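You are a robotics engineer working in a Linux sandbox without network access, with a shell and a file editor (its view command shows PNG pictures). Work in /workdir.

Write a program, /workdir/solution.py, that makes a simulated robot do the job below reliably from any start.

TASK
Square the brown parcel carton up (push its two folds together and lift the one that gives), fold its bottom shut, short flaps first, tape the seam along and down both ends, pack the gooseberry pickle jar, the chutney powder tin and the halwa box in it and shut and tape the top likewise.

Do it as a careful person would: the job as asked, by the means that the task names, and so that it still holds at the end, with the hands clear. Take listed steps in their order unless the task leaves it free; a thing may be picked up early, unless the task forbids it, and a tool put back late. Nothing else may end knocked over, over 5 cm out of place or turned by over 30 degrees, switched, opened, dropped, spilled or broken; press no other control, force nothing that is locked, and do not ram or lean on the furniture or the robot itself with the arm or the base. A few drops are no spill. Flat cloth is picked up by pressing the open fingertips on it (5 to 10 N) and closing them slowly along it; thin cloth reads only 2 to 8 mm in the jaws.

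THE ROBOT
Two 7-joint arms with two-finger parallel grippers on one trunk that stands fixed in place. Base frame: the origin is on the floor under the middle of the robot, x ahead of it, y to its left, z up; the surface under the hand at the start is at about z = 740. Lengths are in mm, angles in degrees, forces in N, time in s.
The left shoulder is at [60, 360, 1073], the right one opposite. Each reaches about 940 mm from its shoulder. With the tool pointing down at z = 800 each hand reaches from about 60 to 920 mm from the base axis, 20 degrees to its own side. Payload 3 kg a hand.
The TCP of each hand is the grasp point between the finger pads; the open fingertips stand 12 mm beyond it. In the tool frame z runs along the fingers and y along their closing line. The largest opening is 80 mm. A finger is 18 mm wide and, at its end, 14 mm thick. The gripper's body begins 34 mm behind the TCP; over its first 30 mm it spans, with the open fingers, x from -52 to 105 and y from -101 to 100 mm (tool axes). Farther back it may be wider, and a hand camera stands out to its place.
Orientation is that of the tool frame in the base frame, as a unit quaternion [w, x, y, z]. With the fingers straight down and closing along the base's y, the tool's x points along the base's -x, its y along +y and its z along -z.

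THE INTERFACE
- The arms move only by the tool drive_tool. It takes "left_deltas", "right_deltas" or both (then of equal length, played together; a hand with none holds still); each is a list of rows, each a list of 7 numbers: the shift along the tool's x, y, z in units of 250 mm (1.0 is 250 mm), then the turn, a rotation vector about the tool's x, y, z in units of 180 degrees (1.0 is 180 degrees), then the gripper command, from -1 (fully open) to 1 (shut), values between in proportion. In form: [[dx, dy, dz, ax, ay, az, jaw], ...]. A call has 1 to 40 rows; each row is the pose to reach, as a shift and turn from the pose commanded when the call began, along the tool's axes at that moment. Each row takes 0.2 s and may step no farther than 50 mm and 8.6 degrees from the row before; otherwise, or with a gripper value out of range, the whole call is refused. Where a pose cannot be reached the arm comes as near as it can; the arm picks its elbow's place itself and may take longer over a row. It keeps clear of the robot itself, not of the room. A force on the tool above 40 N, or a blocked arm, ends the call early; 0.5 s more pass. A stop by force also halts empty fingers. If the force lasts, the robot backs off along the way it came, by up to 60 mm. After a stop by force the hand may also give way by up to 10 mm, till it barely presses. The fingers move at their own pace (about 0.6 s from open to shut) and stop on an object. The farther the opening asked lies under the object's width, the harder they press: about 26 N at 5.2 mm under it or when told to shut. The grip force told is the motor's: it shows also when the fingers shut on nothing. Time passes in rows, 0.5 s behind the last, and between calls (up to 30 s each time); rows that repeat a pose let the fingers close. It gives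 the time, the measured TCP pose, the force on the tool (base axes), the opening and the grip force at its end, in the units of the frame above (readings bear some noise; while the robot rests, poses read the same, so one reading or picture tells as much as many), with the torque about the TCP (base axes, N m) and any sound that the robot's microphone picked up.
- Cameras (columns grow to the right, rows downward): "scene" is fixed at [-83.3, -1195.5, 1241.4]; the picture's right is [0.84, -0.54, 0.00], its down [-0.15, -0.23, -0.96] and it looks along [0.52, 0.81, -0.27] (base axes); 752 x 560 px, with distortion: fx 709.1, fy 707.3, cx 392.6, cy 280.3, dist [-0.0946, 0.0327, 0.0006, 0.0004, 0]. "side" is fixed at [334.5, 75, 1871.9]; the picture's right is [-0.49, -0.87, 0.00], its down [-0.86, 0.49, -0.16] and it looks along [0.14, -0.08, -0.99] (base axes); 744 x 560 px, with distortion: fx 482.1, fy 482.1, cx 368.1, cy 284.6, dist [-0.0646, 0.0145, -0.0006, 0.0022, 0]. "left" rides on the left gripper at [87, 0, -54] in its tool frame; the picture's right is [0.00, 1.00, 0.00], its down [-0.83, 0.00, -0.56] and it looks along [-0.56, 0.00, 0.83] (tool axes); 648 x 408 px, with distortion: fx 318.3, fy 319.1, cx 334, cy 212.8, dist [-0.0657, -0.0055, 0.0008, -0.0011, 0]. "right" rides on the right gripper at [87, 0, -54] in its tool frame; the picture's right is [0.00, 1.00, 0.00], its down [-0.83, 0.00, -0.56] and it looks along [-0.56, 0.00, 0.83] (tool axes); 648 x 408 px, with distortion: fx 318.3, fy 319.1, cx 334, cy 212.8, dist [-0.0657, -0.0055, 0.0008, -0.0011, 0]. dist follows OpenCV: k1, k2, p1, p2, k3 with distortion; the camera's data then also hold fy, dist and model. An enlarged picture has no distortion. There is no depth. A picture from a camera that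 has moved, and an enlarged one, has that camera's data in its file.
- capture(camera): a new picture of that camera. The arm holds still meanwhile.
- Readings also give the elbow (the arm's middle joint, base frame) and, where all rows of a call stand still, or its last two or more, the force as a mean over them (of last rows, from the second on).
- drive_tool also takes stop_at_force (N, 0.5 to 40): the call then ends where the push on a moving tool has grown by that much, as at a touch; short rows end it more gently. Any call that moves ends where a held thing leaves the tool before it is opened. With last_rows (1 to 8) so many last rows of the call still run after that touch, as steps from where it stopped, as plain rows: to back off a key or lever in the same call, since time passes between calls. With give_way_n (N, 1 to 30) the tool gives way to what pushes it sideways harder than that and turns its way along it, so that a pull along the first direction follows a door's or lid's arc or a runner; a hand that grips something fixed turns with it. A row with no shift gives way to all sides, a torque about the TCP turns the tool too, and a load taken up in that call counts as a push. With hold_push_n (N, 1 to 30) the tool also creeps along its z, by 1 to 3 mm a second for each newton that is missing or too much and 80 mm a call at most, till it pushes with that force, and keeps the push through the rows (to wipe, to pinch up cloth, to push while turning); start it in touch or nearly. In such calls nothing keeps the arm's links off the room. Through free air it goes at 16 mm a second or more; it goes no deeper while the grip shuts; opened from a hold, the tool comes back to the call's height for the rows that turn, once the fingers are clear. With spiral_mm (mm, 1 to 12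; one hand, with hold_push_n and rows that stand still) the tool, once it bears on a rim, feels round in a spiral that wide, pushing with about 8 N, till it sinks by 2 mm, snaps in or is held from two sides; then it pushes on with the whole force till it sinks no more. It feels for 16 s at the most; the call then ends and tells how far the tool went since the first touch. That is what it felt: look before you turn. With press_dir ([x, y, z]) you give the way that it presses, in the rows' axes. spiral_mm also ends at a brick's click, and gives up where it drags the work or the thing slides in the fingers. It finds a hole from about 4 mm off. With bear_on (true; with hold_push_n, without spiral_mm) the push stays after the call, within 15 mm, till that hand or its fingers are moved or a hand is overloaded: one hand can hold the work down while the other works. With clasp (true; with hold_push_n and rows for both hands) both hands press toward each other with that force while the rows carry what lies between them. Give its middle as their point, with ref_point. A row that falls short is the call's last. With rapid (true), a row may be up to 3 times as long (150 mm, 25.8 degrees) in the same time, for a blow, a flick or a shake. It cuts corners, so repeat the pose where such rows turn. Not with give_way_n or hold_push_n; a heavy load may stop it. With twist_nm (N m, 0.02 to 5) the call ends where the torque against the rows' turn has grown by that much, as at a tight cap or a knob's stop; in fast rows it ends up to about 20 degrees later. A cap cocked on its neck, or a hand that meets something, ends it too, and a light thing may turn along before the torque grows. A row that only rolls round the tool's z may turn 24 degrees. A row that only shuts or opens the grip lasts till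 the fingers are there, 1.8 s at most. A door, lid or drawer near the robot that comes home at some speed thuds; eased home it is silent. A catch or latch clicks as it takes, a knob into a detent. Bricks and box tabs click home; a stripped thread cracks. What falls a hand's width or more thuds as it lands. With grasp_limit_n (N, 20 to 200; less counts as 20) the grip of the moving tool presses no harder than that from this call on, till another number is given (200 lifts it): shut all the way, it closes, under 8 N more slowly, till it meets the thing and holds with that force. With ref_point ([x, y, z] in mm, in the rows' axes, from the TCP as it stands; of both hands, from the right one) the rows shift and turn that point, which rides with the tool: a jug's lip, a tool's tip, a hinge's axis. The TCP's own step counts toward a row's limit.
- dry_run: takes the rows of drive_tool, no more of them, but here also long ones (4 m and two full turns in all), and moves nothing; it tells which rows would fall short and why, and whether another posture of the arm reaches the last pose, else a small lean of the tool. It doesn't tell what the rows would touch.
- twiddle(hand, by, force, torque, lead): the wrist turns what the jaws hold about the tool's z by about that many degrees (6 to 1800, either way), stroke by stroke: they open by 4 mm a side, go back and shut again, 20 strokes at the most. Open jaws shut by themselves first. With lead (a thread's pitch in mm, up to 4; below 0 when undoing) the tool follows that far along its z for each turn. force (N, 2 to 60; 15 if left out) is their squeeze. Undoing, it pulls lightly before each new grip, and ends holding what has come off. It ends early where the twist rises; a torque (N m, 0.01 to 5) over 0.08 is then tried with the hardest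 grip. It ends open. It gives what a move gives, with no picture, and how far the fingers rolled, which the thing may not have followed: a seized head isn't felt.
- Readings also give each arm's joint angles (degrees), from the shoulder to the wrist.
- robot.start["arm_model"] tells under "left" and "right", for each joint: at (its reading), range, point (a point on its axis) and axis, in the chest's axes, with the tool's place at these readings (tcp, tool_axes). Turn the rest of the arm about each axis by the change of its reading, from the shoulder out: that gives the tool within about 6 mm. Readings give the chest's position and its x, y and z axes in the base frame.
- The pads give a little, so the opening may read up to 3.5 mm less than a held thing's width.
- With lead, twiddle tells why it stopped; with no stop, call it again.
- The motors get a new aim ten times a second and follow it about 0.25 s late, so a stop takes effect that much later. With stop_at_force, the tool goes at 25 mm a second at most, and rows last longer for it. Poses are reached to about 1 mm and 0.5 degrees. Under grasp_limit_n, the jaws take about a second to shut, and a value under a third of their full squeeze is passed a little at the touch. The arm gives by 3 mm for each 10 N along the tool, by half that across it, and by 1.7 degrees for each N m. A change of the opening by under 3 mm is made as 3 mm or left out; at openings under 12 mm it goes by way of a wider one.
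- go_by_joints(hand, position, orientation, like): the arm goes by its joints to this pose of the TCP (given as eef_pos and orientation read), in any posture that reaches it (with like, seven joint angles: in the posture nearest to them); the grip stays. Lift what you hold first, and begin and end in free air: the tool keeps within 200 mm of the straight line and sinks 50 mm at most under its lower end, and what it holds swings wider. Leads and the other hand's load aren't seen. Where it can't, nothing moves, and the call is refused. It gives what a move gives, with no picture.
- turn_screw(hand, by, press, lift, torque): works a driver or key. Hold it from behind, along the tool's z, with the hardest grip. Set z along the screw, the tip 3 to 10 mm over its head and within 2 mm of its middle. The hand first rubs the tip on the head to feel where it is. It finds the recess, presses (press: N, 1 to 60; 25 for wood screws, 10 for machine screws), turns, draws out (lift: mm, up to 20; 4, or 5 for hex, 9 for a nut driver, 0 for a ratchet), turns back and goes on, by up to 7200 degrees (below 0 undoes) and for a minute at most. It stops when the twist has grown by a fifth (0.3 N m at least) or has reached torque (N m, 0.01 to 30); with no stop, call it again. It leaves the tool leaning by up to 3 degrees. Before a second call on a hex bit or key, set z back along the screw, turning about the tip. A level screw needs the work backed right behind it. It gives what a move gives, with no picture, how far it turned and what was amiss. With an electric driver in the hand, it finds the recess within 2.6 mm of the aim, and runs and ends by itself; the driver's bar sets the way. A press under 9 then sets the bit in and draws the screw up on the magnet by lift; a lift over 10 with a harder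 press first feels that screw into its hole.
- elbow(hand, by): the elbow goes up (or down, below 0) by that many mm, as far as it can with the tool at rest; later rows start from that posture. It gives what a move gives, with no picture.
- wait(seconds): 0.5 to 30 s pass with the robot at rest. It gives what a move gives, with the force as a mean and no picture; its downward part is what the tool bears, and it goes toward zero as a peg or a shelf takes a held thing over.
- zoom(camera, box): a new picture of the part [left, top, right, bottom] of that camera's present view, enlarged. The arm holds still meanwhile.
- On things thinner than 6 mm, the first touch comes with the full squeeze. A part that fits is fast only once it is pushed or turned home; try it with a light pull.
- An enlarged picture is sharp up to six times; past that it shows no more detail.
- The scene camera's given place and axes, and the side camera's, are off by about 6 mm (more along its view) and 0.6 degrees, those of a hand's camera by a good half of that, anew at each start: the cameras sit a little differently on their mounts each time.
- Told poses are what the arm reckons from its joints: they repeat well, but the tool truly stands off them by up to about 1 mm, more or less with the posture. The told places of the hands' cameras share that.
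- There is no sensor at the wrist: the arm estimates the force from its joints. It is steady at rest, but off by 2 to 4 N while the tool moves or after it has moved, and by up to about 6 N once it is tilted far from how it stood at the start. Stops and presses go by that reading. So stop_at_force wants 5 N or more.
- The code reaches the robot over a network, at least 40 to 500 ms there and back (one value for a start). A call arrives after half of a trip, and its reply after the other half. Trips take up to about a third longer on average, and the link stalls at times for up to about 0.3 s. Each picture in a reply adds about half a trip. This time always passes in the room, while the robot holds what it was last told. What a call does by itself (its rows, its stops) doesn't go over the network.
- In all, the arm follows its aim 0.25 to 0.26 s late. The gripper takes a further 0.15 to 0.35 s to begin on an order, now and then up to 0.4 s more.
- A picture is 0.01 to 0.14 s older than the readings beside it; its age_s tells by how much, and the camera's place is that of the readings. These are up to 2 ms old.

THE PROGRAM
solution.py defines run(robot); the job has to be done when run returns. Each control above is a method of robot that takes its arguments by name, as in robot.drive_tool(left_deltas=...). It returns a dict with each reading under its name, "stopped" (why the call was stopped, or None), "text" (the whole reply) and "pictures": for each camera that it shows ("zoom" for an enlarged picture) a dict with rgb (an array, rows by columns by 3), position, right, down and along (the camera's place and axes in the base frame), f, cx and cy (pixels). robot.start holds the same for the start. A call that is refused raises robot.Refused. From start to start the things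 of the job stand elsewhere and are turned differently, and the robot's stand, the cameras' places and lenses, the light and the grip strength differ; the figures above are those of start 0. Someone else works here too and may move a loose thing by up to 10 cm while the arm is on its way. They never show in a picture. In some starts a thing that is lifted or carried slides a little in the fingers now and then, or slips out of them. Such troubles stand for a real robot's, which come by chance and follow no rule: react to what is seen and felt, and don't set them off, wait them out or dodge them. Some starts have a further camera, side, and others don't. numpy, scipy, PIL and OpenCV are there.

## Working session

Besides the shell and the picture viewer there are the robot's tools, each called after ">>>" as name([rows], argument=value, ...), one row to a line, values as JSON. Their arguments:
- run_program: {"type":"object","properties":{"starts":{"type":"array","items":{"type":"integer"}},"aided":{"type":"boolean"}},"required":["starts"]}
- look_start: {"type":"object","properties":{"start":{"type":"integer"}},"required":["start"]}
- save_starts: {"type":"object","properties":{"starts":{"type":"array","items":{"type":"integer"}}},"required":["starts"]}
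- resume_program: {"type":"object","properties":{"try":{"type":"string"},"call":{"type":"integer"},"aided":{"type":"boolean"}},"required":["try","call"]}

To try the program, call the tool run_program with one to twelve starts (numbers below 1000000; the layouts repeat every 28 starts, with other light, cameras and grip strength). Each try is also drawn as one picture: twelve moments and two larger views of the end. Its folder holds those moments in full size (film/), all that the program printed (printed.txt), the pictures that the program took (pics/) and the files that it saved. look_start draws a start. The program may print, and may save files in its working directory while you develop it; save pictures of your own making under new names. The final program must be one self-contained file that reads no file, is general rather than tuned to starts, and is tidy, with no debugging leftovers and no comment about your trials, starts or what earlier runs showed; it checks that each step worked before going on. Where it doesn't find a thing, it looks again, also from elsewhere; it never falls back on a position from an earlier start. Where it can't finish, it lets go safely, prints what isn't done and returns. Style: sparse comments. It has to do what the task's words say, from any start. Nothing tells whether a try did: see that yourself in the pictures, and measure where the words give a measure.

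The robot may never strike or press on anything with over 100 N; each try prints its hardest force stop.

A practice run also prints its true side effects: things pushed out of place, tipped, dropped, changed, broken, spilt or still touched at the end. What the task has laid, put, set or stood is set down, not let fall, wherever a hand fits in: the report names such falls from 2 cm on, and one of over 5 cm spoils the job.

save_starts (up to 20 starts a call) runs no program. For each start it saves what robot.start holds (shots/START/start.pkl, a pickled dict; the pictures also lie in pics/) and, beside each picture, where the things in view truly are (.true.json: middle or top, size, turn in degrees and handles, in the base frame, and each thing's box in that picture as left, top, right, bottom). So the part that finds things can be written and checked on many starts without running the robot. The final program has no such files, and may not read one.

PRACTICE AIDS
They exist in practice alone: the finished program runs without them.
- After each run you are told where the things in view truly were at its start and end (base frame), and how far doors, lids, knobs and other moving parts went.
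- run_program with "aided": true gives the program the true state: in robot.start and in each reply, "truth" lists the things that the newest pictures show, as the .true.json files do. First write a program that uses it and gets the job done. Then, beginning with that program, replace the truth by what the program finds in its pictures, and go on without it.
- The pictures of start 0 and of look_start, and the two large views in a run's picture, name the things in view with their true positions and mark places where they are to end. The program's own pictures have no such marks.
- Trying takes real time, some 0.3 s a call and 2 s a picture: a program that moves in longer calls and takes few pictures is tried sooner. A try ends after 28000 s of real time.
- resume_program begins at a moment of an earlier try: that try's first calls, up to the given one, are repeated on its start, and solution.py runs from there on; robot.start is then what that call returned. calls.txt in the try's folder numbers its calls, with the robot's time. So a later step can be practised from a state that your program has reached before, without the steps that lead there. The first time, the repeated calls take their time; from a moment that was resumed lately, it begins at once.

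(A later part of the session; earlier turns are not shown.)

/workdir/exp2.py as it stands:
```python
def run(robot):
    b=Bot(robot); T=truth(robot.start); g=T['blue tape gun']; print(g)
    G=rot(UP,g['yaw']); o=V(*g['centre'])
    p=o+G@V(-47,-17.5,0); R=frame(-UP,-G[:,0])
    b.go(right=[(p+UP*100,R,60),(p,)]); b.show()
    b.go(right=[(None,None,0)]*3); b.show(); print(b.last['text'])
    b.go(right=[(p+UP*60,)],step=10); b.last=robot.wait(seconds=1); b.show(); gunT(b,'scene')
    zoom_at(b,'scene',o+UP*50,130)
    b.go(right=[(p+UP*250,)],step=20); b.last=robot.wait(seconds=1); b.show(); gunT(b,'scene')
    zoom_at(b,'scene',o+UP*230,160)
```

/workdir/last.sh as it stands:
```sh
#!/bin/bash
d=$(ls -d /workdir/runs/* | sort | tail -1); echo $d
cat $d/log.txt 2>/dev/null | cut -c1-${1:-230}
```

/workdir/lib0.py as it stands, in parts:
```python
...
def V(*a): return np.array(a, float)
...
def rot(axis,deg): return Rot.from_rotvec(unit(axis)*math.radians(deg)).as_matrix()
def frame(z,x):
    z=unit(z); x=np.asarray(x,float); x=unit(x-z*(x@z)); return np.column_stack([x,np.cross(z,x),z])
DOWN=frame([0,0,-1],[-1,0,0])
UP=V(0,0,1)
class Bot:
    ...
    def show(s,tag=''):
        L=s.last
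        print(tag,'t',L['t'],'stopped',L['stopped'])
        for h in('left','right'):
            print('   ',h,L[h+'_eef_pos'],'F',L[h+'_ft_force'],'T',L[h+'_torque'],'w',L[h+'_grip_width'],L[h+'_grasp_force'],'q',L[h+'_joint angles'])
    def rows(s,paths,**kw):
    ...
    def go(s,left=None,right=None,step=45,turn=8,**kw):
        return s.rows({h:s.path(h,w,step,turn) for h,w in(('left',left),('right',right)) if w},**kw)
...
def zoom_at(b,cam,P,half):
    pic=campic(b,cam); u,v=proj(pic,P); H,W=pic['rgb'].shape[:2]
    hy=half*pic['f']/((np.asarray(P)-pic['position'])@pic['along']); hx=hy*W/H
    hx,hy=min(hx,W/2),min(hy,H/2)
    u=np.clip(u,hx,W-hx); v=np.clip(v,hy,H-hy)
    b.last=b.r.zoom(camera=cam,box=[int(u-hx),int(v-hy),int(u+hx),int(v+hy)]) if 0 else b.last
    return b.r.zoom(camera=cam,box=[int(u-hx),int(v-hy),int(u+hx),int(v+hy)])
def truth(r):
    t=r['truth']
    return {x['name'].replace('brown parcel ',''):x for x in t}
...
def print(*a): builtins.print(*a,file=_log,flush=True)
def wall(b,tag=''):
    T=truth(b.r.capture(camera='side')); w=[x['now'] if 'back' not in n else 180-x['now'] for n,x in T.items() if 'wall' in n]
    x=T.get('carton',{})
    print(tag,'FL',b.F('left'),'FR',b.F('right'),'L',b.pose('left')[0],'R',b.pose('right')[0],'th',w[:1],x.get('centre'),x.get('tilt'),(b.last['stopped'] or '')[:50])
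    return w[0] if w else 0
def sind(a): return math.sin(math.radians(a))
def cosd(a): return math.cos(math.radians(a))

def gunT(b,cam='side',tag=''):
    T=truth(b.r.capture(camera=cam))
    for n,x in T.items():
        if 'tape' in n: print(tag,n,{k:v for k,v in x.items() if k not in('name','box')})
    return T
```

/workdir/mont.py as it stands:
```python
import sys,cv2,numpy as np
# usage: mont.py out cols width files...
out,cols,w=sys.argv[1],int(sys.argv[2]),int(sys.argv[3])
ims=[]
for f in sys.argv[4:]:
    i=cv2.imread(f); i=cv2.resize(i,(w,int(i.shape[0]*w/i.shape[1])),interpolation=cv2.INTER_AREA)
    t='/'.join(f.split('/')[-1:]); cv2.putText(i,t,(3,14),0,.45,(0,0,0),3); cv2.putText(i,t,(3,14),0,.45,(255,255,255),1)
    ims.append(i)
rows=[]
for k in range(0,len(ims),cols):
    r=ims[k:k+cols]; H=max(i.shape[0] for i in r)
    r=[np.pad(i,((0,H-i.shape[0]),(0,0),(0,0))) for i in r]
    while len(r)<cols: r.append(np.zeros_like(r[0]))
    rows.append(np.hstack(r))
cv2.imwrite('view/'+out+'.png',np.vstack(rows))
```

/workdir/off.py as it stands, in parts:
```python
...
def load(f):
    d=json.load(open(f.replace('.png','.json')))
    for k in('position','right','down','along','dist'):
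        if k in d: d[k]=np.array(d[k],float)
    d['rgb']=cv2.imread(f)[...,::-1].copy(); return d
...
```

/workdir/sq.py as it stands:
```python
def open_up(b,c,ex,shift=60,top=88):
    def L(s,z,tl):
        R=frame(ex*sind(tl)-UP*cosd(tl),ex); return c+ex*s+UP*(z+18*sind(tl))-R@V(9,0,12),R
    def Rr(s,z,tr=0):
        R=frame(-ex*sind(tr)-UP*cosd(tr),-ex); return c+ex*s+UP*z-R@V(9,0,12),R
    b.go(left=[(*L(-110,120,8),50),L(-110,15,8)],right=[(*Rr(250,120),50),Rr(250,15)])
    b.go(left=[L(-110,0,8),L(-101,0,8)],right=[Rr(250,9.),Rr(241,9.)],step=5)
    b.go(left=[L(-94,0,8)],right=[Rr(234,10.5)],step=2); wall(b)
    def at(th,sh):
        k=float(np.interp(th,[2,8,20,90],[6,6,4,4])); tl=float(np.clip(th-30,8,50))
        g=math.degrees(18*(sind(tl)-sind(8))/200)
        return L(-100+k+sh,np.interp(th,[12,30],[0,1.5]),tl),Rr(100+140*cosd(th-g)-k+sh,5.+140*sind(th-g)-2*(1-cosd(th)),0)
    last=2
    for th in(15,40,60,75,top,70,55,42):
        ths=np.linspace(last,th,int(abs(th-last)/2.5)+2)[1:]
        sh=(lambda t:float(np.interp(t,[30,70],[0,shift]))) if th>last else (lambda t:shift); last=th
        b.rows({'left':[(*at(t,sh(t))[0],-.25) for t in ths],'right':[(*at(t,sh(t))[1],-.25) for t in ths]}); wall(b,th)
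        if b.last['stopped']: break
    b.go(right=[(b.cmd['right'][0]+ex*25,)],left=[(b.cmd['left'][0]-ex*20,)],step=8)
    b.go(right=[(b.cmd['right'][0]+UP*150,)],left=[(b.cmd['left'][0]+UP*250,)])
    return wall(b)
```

View /workdir/view/a.png

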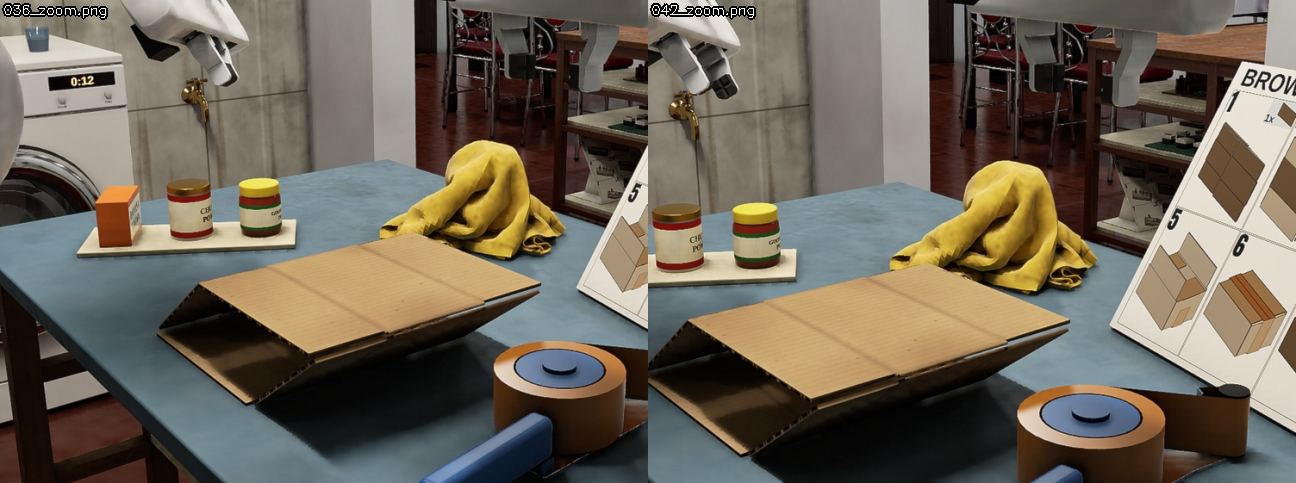

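```bash
cd /workdir; sed -i "s/T=truth(robot.start); g=T\['blue tape gun'\]/T=gunT(b,'scene'); g=T['blue tape gun']/" exp2.py; cat lib0.py exp2.py > solution.py; grep -l "tape gun" shots/21/pics/*.true.json
```

```text
(no output)
```

>>> run_program(starts=[21], aided=true)

```text
start 21: the program crashed; ended at 0 s after 1 calls; force stops 0; side effects: none; picture: runs/011_start21/film.png
truly, at the start (base frame, mm): brown parcel carton middle [490.0, -10.0, 742.0], turned -90.0 degrees; gooseberry pickle jar middle [606.0, 249.0, 782.0], turned 59.0 degrees; brown parcel carton inside top [445.0, -10.0, 813.0], turned -90.0 degrees; chutney powder tin middle [529.0, 295.0, 783.0], turned 59.0 degrees; halwa box middle [452.0, 341.0, 778.0], turned 59.0 degrees; brown parcel carton back wall middle [490.0, -150.0, 751.0], turned to 178.0 degrees (shut 90.0, open 0.0); brown parcel carton left wall middle [490.0, 20.0, 748.0], turned to 2.0 degrees (shut 90.0, open 0.0); brown parcel carton back bottom flap middle [404.0, -150.0, 751.0], turned to 0.0 degrees (shut 90.0, open 0.0); brown parcel carton right wall middle [490.0, -180.0, 744.0], turned to 2.0 degrees (shut 90.0, open 0.0); brown parcel carton front bottom flap middle [404.0, -10.0, 742.0], turned to 0.0 degrees (shut 90.0, open 0.0); brown parcel carton back top flap middle [576.0, -150.0, 751.0], turned to 0.0 degrees (shut 90.0, open 0.0); brown parcel carton left bottom flap middle [408.0, 20.0, 748.0], turned to 0.0 degrees (shut 90.0, open 0.0); brown parcel carton front top flap middle [576.0, -10.0, 742.0], turned to 0.0 degrees (shut 90.0, open 0.0); brown parcel carton right bottom flap middle [408.0, -180.0, 744.0], turned to -0.0 degrees (shut 90.0, open 0.0); brown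 parcel carton left top flap middle [572.0, 20.0, 748.0], turned to 0.0 degrees (shut 90.0, open 0.0); food board middle [529.0, 295.0, 744.0], turned 59.0 degrees
truly, at the end (base frame, mm): brown parcel carton middle [490.0, -10.0, 742.0], turned -90.0 degrees; gooseberry pickle jar middle [606.0, 249.0, 782.0], turned 59.0 degrees; brown parcel carton inside top [445.0, -10.0, 813.0], turned -90.0 degrees; chutney powder tin middle [529.0, 295.0, 783.0], turned 59.0 degrees; halwa box middle [452.0, 341.0, 778.0], turned 59.0 degrees; brown parcel carton back wall middle [490.0, -150.0, 751.0], turned to 178.0 degrees (shut 90.0, open 0.0); brown parcel carton left wall middle [490.0, 20.0, 748.0], turned to 2.0 degrees (shut 90.0, open 0.0); brown parcel carton back bottom flap middle [404.0, -150.0, 751.0], turned to 0.0 degrees (shut 90.0, open 0.0); brown parcel carton right wall middle [490.0, -180.0, 744.0], turned to 2.0 degrees (shut 90.0, open 0.0); brown parcel carton front bottom flap middle [404.0, -10.0, 742.0], turned to 0.0 degrees (shut 90.0, open 0.0); brown parcel carton back top flap middle [576.0, -150.0, 751.0], turned to 0.0 degrees (shut 90.0, open 0.0); brown parcel carton left bottom flap middle [408.0, 20.0, 748.0], turned to 0.0 degrees (shut 90.0, open 0.0); brown parcel carton front top flap middle [576.0, -10.0, 742.0], turned to 0.0 degrees (shut 90.0, open 0.0); brown parcel carton right bottom flap middle [408.0, -180.0, 744.0], turned to -0.0 degrees (shut 90.0, open 0.0); brown parcel carton left top flap middle [572.0, 20.0, 748.0], turned to 0.0 degrees (shut 90.0, open 0.0); food board middle [529.0, 295.0, 744.0], turned 59.0 degrees
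truly, parts that move: brown parcel carton back wall turns from 90 (shut) to 0 (open) degrees: 178 at the start, 178 to 178 on the way, 178 at the end; brown parcel carton left wall turns from 90 (shut) to 0 (open) degrees: 2 at the start, 2 to 2 on the way, 2 at the end; brown parcel carton back bottom flap turns from 90 (shut) to 0 (open) degrees: 0 at the start, 0 to 0 on the way, 0 at the end; brown parcel carton right wall turns from 90 (shut) to 0 (open) degrees: 2 at the start, 2 to 2 on the way, 2 at the end; brown parcel carton front bottom flap turns from 90 (shut) to 0 (open) degrees: 0 at the start, 0 to 0 on the way, 0 at the end; brown parcel carton back top flap turns from 90 (shut) to 0 (open) degrees: 0 at the start, 0 to 0 on the way, 0 at the end; brown parcel carton left bottom flap turns from 90 (shut) to 0 (open) degrees: 0 at the start, 0 to 0 on the way, 0 at the end; brown parcel carton front top flap turns from 90 (shut) to 0 (open) degrees: 0 at the start, 0 to 0 on the way, 0 at the end
Traceback (most recent call last):
  File "solution.py", line 114, in run
    b=Bot(robot); T=gunT(b,'scene'); g=T['blue tape gun']; print(g)
                                       ~^^^^^^^^^^^^^^^^^
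KeyError: 'blue tape gun'
```

```bash
cd /workdir; ./last.sh 400; d=$(ls -d runs/* | tail -1); python3 mont.py a 2 640 $d/pics/*zoom.png
```

```text
/workdir/runs/011_start21[ WARN:0@0.006] global loadsave.cpp:275 findDecoder imread_('runs/011_start21/pics/*zoom.png'): can't open/read file: check file path/integrity
Traceback (most recent call last):
  File "/workdir/mont.py", line 6, in <module>
    i=cv2.imread(f); i=cv2.resize(i,(w,int(i.shape[0]*w/i.shape[1])),interpolation=cv2.INTER_AREA)
                                           ^^^^^^^
AttributeError: 'NoneType' object has no attribute 'shape'
```

View /workdir/view/a.png

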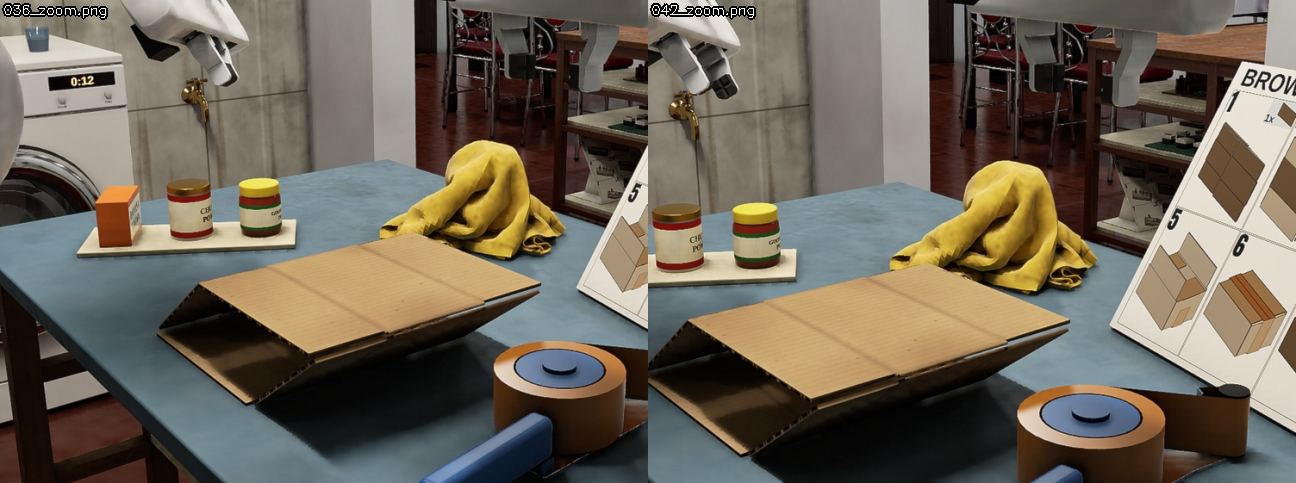

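```bash
cd /workdir; grep -l "tape gun" shots/*/pics/*.true.json | tr '\n' ' ' | sed 's/shots\///g; s/\/pics\/000_/:/g; s/.true.json//g'; echo; grep -h "tape gun" -r runs/*/log.txt runs/*/printed.txt | head -3 | cut -c1-400; python3 - <<'E'
import json
for c in('side','scene','left','right'):
    d=json.load(open(f'/workdir/shots/21/pics/000_{c}.true.json')); print(c,[t['name'][-18:] for t in d['things'] if 'carton' not in t['name']])
d=json.load(open(f'/workdir/shots/0/pics/000_side.true.json'))
print([t for t in d['things'] if 'tape' in t['name']])
E
```

```text
0:left 0:right 0:scene 0:side 1:left 1:right 1:scene 1:side 10:left 10:right 10:scene 10:side 12:left 12:right 12:scene 12:side 13:left 13:right 13:scene 13:side 14:left 14:right 14:scene 14:side 16:left 16:right 16:scene 16:side 19:left 19:right 19:scene 19:side 2:left 2:right 2:scene 2:side 20:left 20:right 20:scene 20:side 22:left 22:right 22:scene 22:side 23:left 23:right 23:scene 23:side 25:left 25:right 25:scene 25:side 27:left 27:right 27:scene 27:side 3:left 3:right 3:scene 3:side 4:left 4:right 4:scene 4:side 5:left 5:right 5:scene 5:side 7:left 7:right 7:scene 7:side 8:left 8:right 8:scene 8:side 
    b=Bot(robot); T=truth(robot.start); g=T['blue tape gun']; print(g)
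KeyError: 'blue tape gun'
    b=Bot(robot); T=gunT(b,'scene'); g=T['blue tape gun']; print(g)
side ['seberry pickle jar', 'chutney powder tin', 'halwa box', 'food board']
scene ['seberry pickle jar', 'chutney powder tin', 'halwa box', 'food board']
left ['seberry pickle jar', 'chutney powder tin', 'halwa box', 'food board']
right ['seberry pickle jar', 'chutney powder tin', 'halwa box', 'food board']
[{'name': 'blue tape gun', 'centre': [518.0, -354.0, 769.0], 'size': [307.0, 125.0, 58.0], 'yaw': 17.0, 'tilt': 0, 'foot_top_z': [740.0, 798.0], 'handles': [[434.0, -398.0, 769.0]], 'box': [477, 187, 515, 214]}]
```

```bash
cd /workdir; cat > exp2.py <<'E'
def run(robot):
    b=Bot(robot)
    b.go(right=[(V(500,-400,1050),DOWN)])
    T=gunT(b,'right'); g=T['blue tape gun']
    G=rot(UP,g['yaw']); o=V(*g['centre'])
    p=o+G@V(-47,-17.5,0); R=frame(-UP,-G[:,0])
    b.go(right=[(p+UP*100,R,60),(p,)]); b.show()
    b.go(right=[(None,None,0)]*3); b.show(); print(b.last['text'][:1200])
    b.go(right=[(p+UP*60,)],step=10); b.last=robot.wait(seconds=1); b.show(); gunT(b,'right')
    zoom_at(b,'scene',o+UP*50,130)
    b.go(right=[(p+UP*250,)],step=20); b.last=robot.wait(seconds=1); b.show(); gunT(b,'right')
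    zoom_at(b,'scene',o+UP*230,160)
E
cat lib0.py exp2.py > solution.py
```

```text
(no output)
```

>>> run_program(starts=[21], aided=true)

```text
start 21: the program ran to its end; ended at 14 s after 12 calls; force stops 0; side effects: parcel gun is still touched; picture: runs/012_start21/film.png
truly, at the start (base frame, mm): brown parcel carton middle [490.0, -10.0, 742.0], turned -90.0 degrees; gooseberry pickle jar middle [606.0, 249.0, 782.0], turned 59.0 degrees; brown parcel carton inside top [445.0, -10.0, 813.0], turned -90.0 degrees; chutney powder tin middle [529.0, 295.0, 783.0], turned 59.0 degrees; halwa box middle [452.0, 341.0, 778.0], turned 59.0 degrees; brown parcel carton back wall middle [490.0, -150.0, 751.0], turned to 178.0 degrees (shut 90.0, open 0.0); brown parcel carton left wall middle [490.0, 20.0, 748.0], turned to 2.0 degrees (shut 90.0, open 0.0); brown parcel carton back bottom flap middle [404.0, -150.0, 751.0], turned to 0.0 degrees (shut 90.0, open 0.0); brown parcel carton right wall middle [490.0, -180.0, 744.0], turned to 2.0 degrees (shut 90.0, open 0.0); brown parcel carton front bottom flap middle [404.0, -10.0, 742.0], turned to 0.0 degrees (shut 90.0, open 0.0); brown parcel carton back top flap middle [576.0, -150.0, 751.0], turned to 0.0 degrees (shut 90.0, open 0.0); brown parcel carton left bottom flap middle [408.0, 20.0, 748.0], turned to 0.0 degrees (shut 90.0, open 0.0); brown parcel carton front top flap middle [576.0, -10.0, 742.0], turned to 0.0 degrees (shut 90.0, open 0.0); brown parcel carton right bottom flap middle [408.0, -180.0, 744.0], turned to -0.0 degrees (shut 90.0, open 0.0); brown parcel carton left top flap middle [572.0, 20.0, 748.0], turned to 0.0 degrees (shut 90.0, open 0.0);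 food board middle [529.0, 295.0, 744.0], turned 59.0 degrees
truly, at the end (base frame, mm): brown parcel carton middle [490.0, -10.0, 742.0], turned -90.0 degrees; gooseberry pickle jar middle [606.0, 249.0, 782.0], turned 59.0 degrees; brown parcel carton inside top [445.0, -10.0, 813.0], turned -90.0 degrees; chutney powder tin middle [529.0, 295.0, 783.0], turned 59.0 degrees; halwa box middle [452.0, 341.0, 778.0], turned 59.0 degrees; blue tape gun middle [518.0, -381.0, 1003.0], turned 10.0 degrees; food board middle [529.0, 295.0, 744.0], turned 59.0 degrees; brown parcel carton right wall middle [490.0, -180.0, 744.0], turned to 2.0 degrees (shut 90.0, open 0.0); brown parcel carton right bottom flap middle [408.0, -180.0, 744.0], turned to -0.0 degrees (shut 90.0, open 0.0); brown parcel carton right top flap middle [572.0, -180.0, 744.0], turned to -0.0 degrees (shut 90.0, open 0.0); brown parcel carton back wall middle [490.0, -150.0, 751.0], turned to 178.0 degrees (shut 90.0, open 0.0); brown parcel carton back bottom flap middle [404.0, -150.0, 751.0], turned to 0.0 degrees (shut 90.0, open 0.0); brown parcel carton back top flap middle [576.0, -150.0, 751.0], turned to 0.0 degrees (shut 90.0, open 0.0); carton leaflet middle [840.0, -380.0, 873.0], turned -102.0 degrees; brown parcel carton left wall middle [490.0, 20.0, 748.0], turned to 2.0 degrees (shut 90.0, open 0.0); brown parcel carton left bottom flap middle [408.0, 20.0, 748.0], turned to 0.0 degrees (shut 90.0, open 0.0)
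truly, parts that move: brown parcel carton back wall turns from 90 (shut) to 0 (open) degrees: 178 at the start, 178 to 178 on the way, 178 at the end; brown parcel carton left wall turns from 90 (shut) to 0 (open) degrees: 2 at the start, 2 to 2 on the way, 2 at the end; brown parcel carton back bottom flap turns from 90 (shut) to 0 (open) degrees: 0 at the start, 0 to 0 on the way, 0 at the end; brown parcel carton right wall turns from 90 (shut) to 0 (open) degrees: 2 at the start, 2 to 2 on the way, 2 at the end; brown parcel carton front bottom flap turns from 90 (shut) to 0 (open) degrees: 0 at the start, 0 to 0 on the way, 0 at the end; brown parcel carton back top flap turns from 90 (shut) to 0 (open) degrees: 0 at the start, 0 to 0 on the way, 0 at the end; brown parcel carton left bottom flap turns from 90 (shut) to 0 (open) degrees: 0 at the start, 0 to 0 on the way, 0 at the end; brown parcel carton front top flap turns from 90 (shut) to 0 (open) degrees: 0 at the start, 0 to 0 on the way, 0 at the end
```

```bash
cd /workdir; ./last.sh 400; d=$(ls -d runs/* | tail -1); rm view/a.png; python3 mont.py a 2 640 $d/pics/*zoom.png
```

```text
/workdir/runs/012_start21
 blue tape gun {'centre': [520.0, -380.0, 769.0], 'size': [307.0, 125.0, 58.0], 'yaw': 10.0, 'tilt': 0, 'foot_top_z': [740.0, 798.0], 'handles': [[431.0, -413.0, 769.0]]}
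 t 4.5 stopped None
    left [477.0, 356.4, 1022.9] F [-0.7, 0.8, 1.2] T [-0.05, 0.01, 0.04] w 80.2 0.1 q [1.3, -19.1, -0.8, 146.7, -0.3, 52.4, 0.8]
    right [477.2, -405.7, 769.2] F [-1.3, 1.5, -0.7] T [-0.14, -0.06, 0.13] w 60.0 0.1 q [8.3, 20.9, -10.2, 149.6, 20.4, 10.3, -31.4]
 t 6.3 stopped None
    left [477.3, 356.4, 1022.7] F [0.2, 0.4, 0.6] T [-0.01, 0.04, 0.02] w 80.2 0.0 q [1.3, -19.1, -0.8, 146.7, -0.3, 52.4, 0.8]
    right [477.1, -405.4, 769.0] F [-1.7, 2.0, -0.6] T [-0.18, 0.26, 0.04] w 22.0 19.9 q [8.3, 20.9, -10.1, 149.6, 20.4, 10.3, -31.4]
t: 6.3
left_eef_pos: [477.3, 356.4, 1022.7]
left_orientation: [0.0, 0.0, 1.0, 0.0]
left_ft_force: [0.2, 0.4, 0.6]
left_mean force: [0.13, 0.37, 0.64]
left_torque: [-0.01, 0.04, 0.02]
left_grip_width: 80.2
left_grasp_force: 0.0
left_joint angles: [1.3, -19.1, -0.8, 146.7, -0.3, 52.4, 0.8]
left_elbow: [35.1, 362.0, 1399.0]
right_eef_pos: [477.1, -405.4, 769.0]
right_orientation: [0.001, -0.088, 0.996, -0.001]
right_ft_force: [-1.7, 2.0, -0.6]
right_mean force: [-1.58, 1.75, -0.65]
right_torque: [-0.18, 0.26, 0.04]
right_grip_width: 22.0
right_grasp_force: 19.9
right_joint angles: [8.3, 20.9, -10.1, 149.6, 20.4, 10.3, -31.4]
right_elbow: [249.1, -346.9, 1339.2]
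right joints allow a turn about the tool's z of: [180.0, -240.0]
chest position: [0.1, 0.2, 1072.9]
chest axes: [[1.0, 0.0, 0.0], [0.0, 1.0, 0.0], [0.0, 0.0, 1.0]]
 t 9.7 stopped None
    left [477.3, 356.4, 1022.8] F [0.7, 0.2, 0.2] T [0.0, 0.1, 0.02] w 80.2 0.0 q [1.3, -19.1, -0.8, 146.7, -0.3, 52.4, 0.8]
    right [477.6, -405.7, 827.6] F [0.6, 0.0, -6.8] T [-0.1, 0.26, 0.05] w 22.0 19.5 q [15.4, 9.7, -19.6, 152.2, 9.1, 18.8, -22.7]
 blue tape gun {'centre': [518.0, -381.0, 812.0], 'size': [307.0, 125.0, 58.0], 'yaw': 10.0, 'tilt': 18, 'foot_top_z': [737.0, 887.0], 'handles': [[434.0, -413.0, 841.0]]}
 t 14.1 stopped None
    left [477.4, 356.4, 1022.7] F [-0.3, 0.5, -2.3] T [-0.07, 0.04, -0.02] w 80.2 0.0 q [1.3, -19.1, -0.8, 146.7, -0.3, 52.4, 0.8]
    right [476.9, -405.5, 1018.9] F [0.3, 1.0, -5.1] T [-0.26, 0.39, 0.03] w 22.0 19.8 q [13.6, -19.4, -19.5, 146.4, -8.0, 52.3, -10.1]
 blue tape gun {'centre': [518.0, -381.0, 1003.0], 'size': [307.0, 125.0, 58.0], 'yaw': 10.0, 'tilt': 19, 'foot_top_z': [926.0, 1080.0], 'handles': [[433.0, -413.0, 1033.0]]}
```

View /workdir/view/a.png

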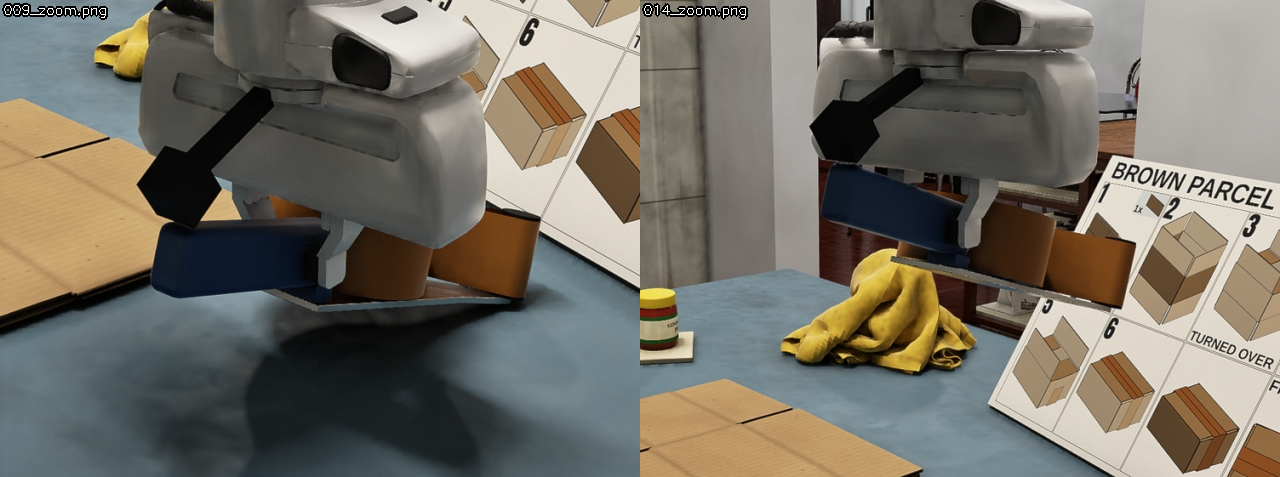

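```bash
cd /workdir; cat >> sq.py <<'E'
def cframe(b):
    T=truth(b.r.capture(camera='side'))
    if 'carton inside' not in T: T=truth(b.r.capture(camera='left'))
    yaw=T['carton inside']['yaw']; ex=rot(UP,yaw)@V(1,0,0); ez=np.cross(UP,ex)
    c=V(*T['carton inside']['top'])+45*ez; c[2]=740
    return c,ex,ez
def Vee(c,ex,th,dz,t,ds=0,w=40):
    ez=np.cross(UP,ex); R=frame(-ex*sind(t)-UP*cosd(t),-ez)
    return c+ex*(100+140*cosd(th)-35+ds)+UP*(7+140*sind(th)+dz)-R@V(0,w/2,12),R,1-w/40
def round2(b,c,ex,th0,shift=75,top=130,wait=0):
    def L(s,z,tl):
        R=frame(ex*sind(tl)-UP*cosd(tl),ex); return c+ex*s+UP*(z+18*sind(tl))-R@V(9,0,12),R
    b.go(left=[(*L(-115,120,15),50),L(-115,5,15),L(-104,1.5,15)],right=[(*Vee(c,ex,th0,80,20,12)[:2],40),Vee(c,ex,th0,4,20,12)[:2]])
    ths=np.linspace(th0,84,20); sh=np.interp(ths,[50,84],[0,shift])
    b.rows({'left':[(*L(-101+s,1.5,float(np.clip(t-28,15,50))),-.25) for t,s in zip(ths,sh)],
            'right':[Vee(c+ex*s,ex,t,np.interp(t,[th0,78,84],[4,3,2]),20) for t,s in zip(ths,sh)]}); wall(b,'84')
    c=c+ex*shift
    b.rows({'right':[Vee(c,ex,86,-1,20),Vee(c,ex,88,-4,20)]}); wall(b,'press')
    b.go(left=[(b.cmd['left'][0]-ex*30+UP*10,),(b.cmd['left'][0]-ex*60+UP*220,),(b.cmd['left'][0]-ex*260+UP*260,)]); wall(b,'left off')
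    return bend(b,c,ex,88,top,20)
def bend(b,c,ex,th0,top,t0=0):
    P=lambda t:Vee(c,ex,t,np.interp(t,[90,120],[-4,-2]),np.interp(t,[90,110],[t0,0]))
    last=th0
    for th in(110,top,105):
        b.rows({'right':[P(t) for t in np.linspace(last,th,int(abs(th-last)/3)+2)[1:]]}); wall(b,th); last=th; 
        if th==top: t0=0
    b.rows({'right':[Vee(c,ex,t,np.interp(t,[60,105],[3,-3]),0) for t in np.arange(102,59,-3)]}); wall(b,60)
    b.go(right=[(b.cmd['right'][0]+UP*60,)])
    return wall(b,'rest')
E
sed -i "s/wall(b,th)\n        if b.last/XX/" sq.py
python3 - <<'E'
s=open('/workdir/sq.py').read()
s=s.replace("        if b.last['stopped']: break\n    b.go(right=[(b.cmd['right'][0]+ex*25","        if b.last['stopped']: break\n        if th==75 and hold:\n            for i in range(2): b.last=b.r.wait(seconds=hold); wall(b,'hold')\n    b.go(right=[(b.cmd['right'][0]+ex*25").replace("def open_up(b,c,ex,shift=60,top=88)","def open_up(b,c,ex,shift=60,top=88,hold=0)")
open('/workdir/sq.py','w').write(s)
E
cat > exp1.py <<'E'
def run(robot):
    b=Bot(robot); c,ex,ez=cframe(b)
    th=open_up(b,c,ex,hold=15)
    c,ex,ez=cframe(b)
    th=round2(b,c,ex,th,top=140)
    zoom_at(b,'scene',c+UP*100+ex*50,220)
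E
cat lib0.py sq.py exp1.py > solution.py
```

```text
(no output)
```

>>> run_program(starts=[21], aided=true)

```text
start 21: the program ran to its end; ended at 86 s after 47 calls; force stops 0; side effects: none; picture: runs/013_start21/film.png
truly, at the start (base frame, mm): brown parcel carton middle [490.0, -10.0, 742.0], turned -90.0 degrees; gooseberry pickle jar middle [606.0, 249.0, 782.0], turned 59.0 degrees; brown parcel carton inside top [445.0, -10.0, 813.0], turned -90.0 degrees; chutney powder tin middle [529.0, 295.0, 783.0], turned 59.0 degrees; halwa box middle [452.0, 341.0, 778.0], turned 59.0 degrees; brown parcel carton back wall middle [490.0, -150.0, 751.0], turned to 178.0 degrees (shut 90.0, open 0.0); brown parcel carton left wall middle [490.0, 20.0, 748.0], turned to 2.0 degrees (shut 90.0, open 0.0); brown parcel carton back bottom flap middle [404.0, -150.0, 751.0], turned to 0.0 degrees (shut 90.0, open 0.0); brown parcel carton right wall middle [490.0, -180.0, 744.0], turned to 2.0 degrees (shut 90.0, open 0.0); brown parcel carton front bottom flap middle [404.0, -10.0, 742.0], turned to 0.0 degrees (shut 90.0, open 0.0); brown parcel carton back top flap middle [576.0, -150.0, 751.0], turned to 0.0 degrees (shut 90.0, open 0.0); brown parcel carton left bottom flap middle [408.0, 20.0, 748.0], turned to 0.0 degrees (shut 90.0, open 0.0); brown parcel carton front top flap middle [576.0, -10.0, 742.0], turned to 0.0 degrees (shut 90.0, open 0.0); brown parcel carton right bottom flap middle [408.0, -180.0, 744.0], turned to -0.0 degrees (shut 90.0, open 0.0); brown parcel carton left top flap middle [572.0, 20.0, 748.0], turned to 0.0 degrees (shut 90.0, open 0.0); food board middle [529.0, 295.0, 744.0], turned 59.0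 degrees
truly, at the end (base frame, mm): brown parcel carton middle [489.0, -151.0, 742.0], turned -90.0 degrees; gooseberry pickle jar middle [606.0, 249.0, 782.0], turned 59.0 degrees; chutney powder tin middle [529.0, 295.0, 783.0], turned 59.0 degrees; halwa box middle [452.0, 341.0, 778.0], turned 59.0 degrees; brown parcel carton back wall middle [489.0, -216.0, 870.0], turned to 117.7 degrees (shut 90.0, open 0.0); brown parcel carton right wall middle [489.0, -285.0, 805.0], turned to 62.3 degrees (shut 90.0, open 0.0); brown parcel carton back top flap middle [575.0, -216.0, 870.0], turned to 0.0 degrees (shut 90.0, open 0.0); brown parcel carton back bottom flap middle [403.0, -216.0, 870.0], turned to 0.0 degrees (shut 90.0, open 0.0); brown parcel carton right top flap middle [571.0, -286.0, 805.0], turned to -0.0 degrees (shut 90.0, open 0.0); brown parcel carton right bottom flap middle [406.0, -285.0, 805.0], turned to -0.0 degrees (shut 90.0, open 0.0); blue tape gun middle [520.0, -380.0, 769.0], turned 10.0 degrees; brown parcel carton left wall middle [490.0, -82.0, 807.0], turned to 62.3 degrees (shut 90.0, open 0.0); brown parcel carton front top flap middle [576.0, -151.0, 742.0], turned to 0.0 degrees (shut 90.0, open 0.0); brown parcel carton front bottom flap middle [403.0, -151.0, 742.0], turned to 0.0 degrees (shut 90.0, open 0.0); brown parcel carton left top flap middle [572.0, -82.0, 807.0], turned to 0.0 degrees (shut 90.0, open 0.0); brown parcel carton left bottom flap middle [407.0, -81.0, 807.0], turned to 0.0 degrees (shut 90.0, open 0.0)
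truly, parts that move: brown parcel carton back wall turns from 90 (shut) to 0 (open) degrees: 178 at the start, 45 to 178 on the way, 117.7 at the end; brown parcel carton left wall turns from 90 (shut) to 0 (open) degrees: 2 at the start, 2 to 135 on the way, 62.3 at the end; brown parcel carton back bottom flap turns from 90 (shut) to 0 (open) degrees: 0 at the start, 0 to 0 on the way, 0 at the end; brown parcel carton right wall turns from 90 (shut) to 0 (open) degrees: 2 at the start, 2 to 135 on the way, 62.3 at the end; brown parcel carton front bottom flap turns from 90 (shut) to 0 (open) degrees: 0 at the start, 0 to 0 on the way, 0 at the end; brown parcel carton back top flap turns from 90 (shut) to 0 (open) degrees: 0 at the start, 0 to 0 on the way, 0 at the end; brown parcel carton left bottom flap turns from 90 (shut) to 0 (open) degrees: 0 at the start, 0 to 0 on the way, 0 at the end; brown parcel carton front top flap turns from 90 (shut) to 0 (open) degrees: 0 at the start, 0 to 0 on the way, 0 at the end
```

```bash
cd /workdir; ./last.sh 200
```

```text
/workdir/runs/013_start21
 FL [ 1.2 13.9  1. ] FR [  0.4 -13.5  -1.2] L [490.5 100.1 753.2] R [ 489.8 -258.7  762.3] th [2.4] [489.0, -10.0, 742.0] 0 
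15 FL [-0.1 12.4  1. ] FR [  0.8 -10.5  -1.4] L [490.5 100.3 753.2] R [ 490.4 -253.8  792.7] th [15.2] [490.0, -10.0, 742.0] 0 
40 FL [ 0.4 10.7 -2.9] FR [ 0.6 -8.1  1.7] L [489.9  85.5 753.5] R [ 490.9 -240.7  846.9] th [41.0] [489.0, -26.0, 742.0] 0 
60 FL [ 0.9  6.8 -0.8] FR [ 1.1 -3.4  2. ] L [490.5  57.2 755.9] R [ 490.8 -235.   876.6] th [62.5] [490.0, -57.0, 746.0] 2 
75 FL [0.9 4.6 0.5] FR [-2.  -3.2  3.5] L [490.4  41.7 755.8] R [ 491.1 -218.8  890.3] th [78.1] [490.0, -73.0, 747.0] 3 
hold FL [0.6 5.5 0.6] FR [-1.1 -2.8  3.6] L [490.4  41.3 755.8] R [ 490.9 -218.9  890.4] th [78.1] [490.0, -74.0, 747.0] 3 
hold FL [0.4 5.2 0.6] FR [-1.3 -2.8  3.6] L [490.3  41.2 755.8] R [ 490.9 -218.9  890.4] th [78.2] [490.0, -74.0, 747.0] 3 
88 FL [-1.1 10.7  1.1] FR [-1.9 -7.7  4.5] L [490.4  43.7 756.8] R [ 490.8 -190.7  895.4] th [90.7] [490.0, -74.0, 749.0] 4 
70 FL [ 1.1  3.  -1.3] FR [-2.4 -1.6  5. ] L [489.8  41.1 757. ] R [ 490.6 -229.5  887.2] th [73.5] [490.0, -74.0, 747.0] 3 
55 FL [-1.4  6.7 -0.9] FR [-0.6 -2.1  5.2] L [490.3  40.7 755.8] R [ 491.2 -259.4  871.7] th [58.2] [490.0, -73.0, 745.0] 2 
42 FL [0.6 8.2 0.7] FR [ 1.3 -7.2  5.9] L [490.1  39.9 754.7] R [ 491.3 -282.   852.3] th [44.6] [490.0, -72.0, 743.0] 1 
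 FL [ 1.4  1.1 -2.2] FR [-0.7  2.4 -2. ] L [ 490.2   57.9 1005.4] R [ 490.1 -304.6  999.3] th [39.400000000000006] [490.0, -72.0, 742.0] 0 
84 FL [0.9 3.4 0.9] FR [ 0.5 -0.7 -0.8] L [490.4 -30.2 756.1] R [ 490.6 -250.1  892.5] th [83.5] [490.0, -148.0, 743.0] 1 
press FL [ 0.1  6.8 -3.3] FR [-2.7 -6.9  9.5] L [490.4 -28.6 756.4] R [ 491.  -243.2  891.1] th [86.8] [490.0, -148.0, 742.0] 0 
left off FL [-0.1  2.3  0.9] FR [-0.9 -0.1  8.8] L [ 490.6  228.5 1016.6] R [ 490.9 -240.4  891. ] th [87.8] [490.0, -147.0, 742.0] 0 
110 FL [-0.1  2.3  1. ] FR [1.6 0.9 4.1] L [ 490.7  228.7 1016.5] R [ 491.  -183.2  890.4] th [110.2] [490.0, -147.0, 742.0] 0 
140 FL [0.1 2.  0.4] FR [-2.9 -8.6 24.1] L [ 490.3  228.6 1016.8] R [ 492.2 -125.6  857.4] th [135.0] [491.0, -141.0, 742.0] 0 
105 FL [0.1 2.1 0. ] FR [0.6 4.2 5.8] L [ 490.6  228.7 1016.6] R [ 489.8 -195.   893.1] th [106.7] [489.0, -151.0, 742.0] 0 
60 FL [ 0.3  1.6 -0.6] FR [-0.5  1.5 -0.2] L [ 490.7  228.6 1016.6] R [ 489.9 -302.3  883.5] th [62.2] [489.0, -151.0, 742.0] 0 
rest FL [0.2 1.3 1.5] FR [-0.6  1.3 -2.1] L [ 490.8  228.7 1016.5] R [ 490.3 -301.5  943.5] th [62.3] [489.0, -151.0, 742.0] 0 
```

```bash
cd /workdir; cat > exp1.py <<'E'
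def again(b,hold,cycles=1):
    c,ex,ez=cframe(b); th=wall(b,'before')
    b.go(right=[(*Vee(c,ex,th,20,0)[:2],40)]); b.go(right=[Vee(c,ex,th,1,0)[:2]])
    b.rows({'right':[Vee(c,ex,t,np.interp(t,[th,th+8,90,120],[0,-2,-3,-2]),0) for t in np.linspace(th,135,25)]}); wall(b,135)
    for i in range(hold):
        b.last=b.r.wait(seconds=30); wall(b,'hold')
    b.rows({'right':[Vee(c,ex,t,np.interp(t,[65,105],[3,-3]),0) for t in np.linspace(132,65,23)]})
    b.go(right=[(b.cmd['right'][0]+UP*60,)]); return wall(b,'rest')
def run(robot):
    b=Bot(robot)
    again(b,0); again(b,1); again(b,4)
    for i in range(2):
        b.last=b.r.wait(seconds=30); wall(b,'idle')
E
cat lib0.py sq.py exp1.py > solution.py
```

```text
(no output)
```

>>> resume_program(try="013_start21", call=47, aided=true)

```text
start 21: the program ran to its end; ended at 344 s after 41 calls; force stops 0; side effects: none; picture: runs/014_start21/film.png
truly, at the start (base frame, mm): brown parcel carton middle [490.0, -10.0, 742.0], turned -90.0 degrees; gooseberry pickle jar middle [606.0, 249.0, 782.0], turned 59.0 degrees; brown parcel carton inside top [445.0, -10.0, 813.0], turned -90.0 degrees; chutney powder tin middle [529.0, 295.0, 783.0], turned 59.0 degrees; halwa box middle [452.0, 341.0, 778.0], turned 59.0 degrees; brown parcel carton back wall middle [490.0, -150.0, 751.0], turned to 178.0 degrees (shut 90.0, open 0.0); brown parcel carton left wall middle [490.0, 20.0, 748.0], turned to 2.0 degrees (shut 90.0, open 0.0); brown parcel carton back bottom flap middle [404.0, -150.0, 751.0], turned to 0.0 degrees (shut 90.0, open 0.0); brown parcel carton right wall middle [490.0, -180.0, 744.0], turned to 2.0 degrees (shut 90.0, open 0.0); brown parcel carton front bottom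 flap middle [404.0, -10.0, 742.0], turned to 0.0 degrees (shut 90.0, open 0.0); brown parcel carton back top flap middle [576.0, -150.0, 751.0], turned to 0.0 degrees (shut 90.0, open 0.0); brown parcel carton left bottom flap middle [408.0, 20.0, 748.0], turned to 0.0 degrees (shut 90.0, open 0.0); brown parcel carton front top flap middle [576.0, -10.0, 742.0], turned to 0.0 degrees (shut 90.0, open 0.0); brown parcel carton right bottom flap middle [408.0, -180.0, 744.0], turned to -0.0 degrees (shut 90.0, open 0.0); brown parcel carton left top flap middle [572.0, 20.0, 748.0], turned to 0.0 degrees (shut 90.0, open 0.0); food board middle [529.0, 295.0, 744.0], turned 59.0 degrees
truly, at the end (base frame, mm): brown parcel carton middle [488.0, 9.0, 742.0], turned -89.0 degrees; gooseberry pickle jar middle [606.0, 249.0, 782.0], turned 59.0 degrees; brown parcel carton inside top [444.0, 8.0, 813.0], turned -89.0 degrees; chutney powder tin middle [529.0, 295.0, 783.0], turned 59.0 degrees; halwa box middle [452.0, 341.0, 778.0], turned 59.0 degrees; brown parcel carton back wall middle [490.0, -72.0, 860.0], turned to 125.5 degrees (shut 90.0, open 0.0); brown parcel carton right wall middle [492.0, -133.0, 800.0], turned to 54.5 degrees (shut 90.0, open 0.0); brown parcel carton back bottom flap middle [404.0, -74.0, 860.0], turned to 0.0 degrees (shut 90.0, open 0.0); brown parcel carton back top flap middle [577.0, -70.0, 860.0], turned to 0.0 degrees (shut 90.0, open 0.0); brown parcel carton right bottom flap middle [409.0, -135.0, 799.0], turned to -0.0 degrees (shut 90.0, open 0.0); brown parcel carton right top flap middle [574.0, -131.0, 799.0], turned to -0.0 degrees (shut 90.0, open 0.0); brown parcel carton left wall middle [487.0, 70.0, 802.0],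 turned to 54.5 degrees (shut 90.0, open 0.0); blue tape gun middle [520.0, -380.0, 769.0], turned 10.0 degrees; brown parcel carton left top flap middle [569.0, 72.0, 802.0], turned to 0.0 degrees (shut 90.0, open 0.0); brown parcel carton left bottom flap middle [404.0, 68.0, 802.0], turned to 0.0 degrees (shut 90.0, open 0.0); food board middle [529.0, 295.0, 744.0], turned 59.0 degrees
truly, parts that move: brown parcel carton back wall turns from 90 (shut) to 0 (open) degrees: 178 at the start, 45 to 178 on the way, 125.5 at the end; brown parcel carton left wall turns from 90 (shut) to 0 (open) degrees: 2 at the start, 2 to 135 on the way, 54.5 at the end; brown parcel carton back bottom flap turns from 90 (shut) to 0 (open) degrees: 0 at the start, 0 to 0 on the way, 0 at the end; brown parcel carton right wall turns from 90 (shut) to 0 (open) degrees: 2 at the start, 2 to 135 on the way, 54.5 at the end; brown parcel carton front bottom flap turns from 90 (shut) to 0 (open) degrees: 0 at the start, 0 to 0 on the way, 0 at the end; brown parcel carton back top flap turns from 90 (shut) to 0 (open) degrees: 0 at the start, 0 to 0 on the way, 0 at the end; brown parcel carton left bottom flap turns from 90 (shut) to 0 (open) degrees: 0 at the start, 0 to 0 on the way, 0 at the end; brown parcel carton front top flap turns from 90 (shut) to 0 (open) degrees: 0 at the start, 0 to 0 on the way, 0 at the end
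```

```bash
cd /workdir; ./last.sh 200
```

```text
/workdir/runs/014_start21
before FL [0.4 1.5 1.7] FR [-0.6  1.4 -2. ] L [ 490.6  228.4 1016.5] R [ 490.6 -301.9  943.5] th [62.3] [489.0, -151.0, 742.0] 0 
135 FL [0.9 0.8 1.7] FR [-1.2 -0.3  1.1] L [ 490.6  228.5 1016.5] R [ 488.3 -136.5  855.8] th [43.30000000000001] [489.0, -80.0, 742.0] 0 
rest FL [0.9 2.  1.6] FR [ 0.2  1.1 -1.1] L [ 490.9  229.1 1016.5] R [ 489.3 -294.6  948.5] th [54.5] [489.0, -80.0, 742.0] 0 
before FL [0.9 2.  1.6] FR [ 0.2  1.1 -1.1] L [ 490.9  229.1 1016.5] R [ 489.3 -294.6  948.5] th [54.5] [489.0, -80.0, 742.0] 0 
135 FL [ 1.5  2.2 -0.8] FR [-1.5 -1.   2.3] L [ 490.9  228.4 1016.3] R [487.  -65.9 855.9] th [43.400000000000006] [489.0, -35.0, 742.0] 0 
hold FL [ 1.5  2.4 -1.1] FR [-1.3  0.2  1.6] L [ 490.9  228.5 1016.3] R [486.8 -66.  855.6] th [43.30000000000001] [489.0, -35.0, 742.0] 0 
rest FL [ 2.2  2.2 -0.6] FR [ 0.   1.3 -1.6] L [ 491.2  228.5 1016.2] R [ 488.6 -224.7  948.3] th [54.5] [489.0, -35.0, 742.0] 0 
before FL [ 2.2  2.2 -0.6] FR [ 0.   1.3 -1.6] L [ 491.2  228.5 1016.2] R [ 488.6 -224.7  948.3] th [54.5] [489.0, -35.0, 742.0] 0 
135 FL [1.4 0.5 2. ] FR [ 0.5 -0.1  0.7] L [ 490.8  228.5 1016.4] R [486.7 -21.  856.1] th [43.599999999999994] [488.0, 9.0, 742.0] 0 
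hold FL [1.5 0.7 1.6] FR [0.6 0.2 0.3] L [ 490.9  228.5 1016.3] R [486.9 -21.2 855.7] th [43.5] [488.0, 9.0, 742.0] 0 
hold FL [1.8 0.5 1.8] FR [0.9 0.1 0.1] L [ 490.9  228.5 1016.3] R [486.9 -21.2 855.7] th [43.5] [488.0, 9.0, 742.0] 0 
hold FL [1.7 0.5 1.8] FR [1.2 0.1 0.2] L [ 490.9  228.5 1016.3] R [486.9 -21.2 855.7] th [43.5] [488.0, 9.0, 742.0] 0 
hold FL [1.6 0.5 1.6] FR [ 1.1 -0.3  0.6] L [ 490.9  228.5 1016.3] R [486.9 -21.2 855.7] th [43.5] [488.0, 9.0, 742.0] 0 
rest FL [1.3 1.  1.3] FR [-2.   0.5 -1.3] L [ 491.2  228.5 1016.2] R [ 491.1 -179.9  948.8] th [54.5] [488.0, 9.0, 742.0] 0 
idle FL [0.2 1.4 0.8] FR [-2.8  0.7 -1.4] L [ 490.9  228.4 1016.3] R [ 490.9 -180.   948.4] th [54.5] [488.0, 9.0, 742.0] 0 
idle FL [0.3 1.4 0.6] FR [-3.1  0.6 -1.4] L [ 490.9  228.4 1016.3] R [ 490.9 -180.   948.4] th [54.5] [488.0, 9.0, 742.0] 0 
```

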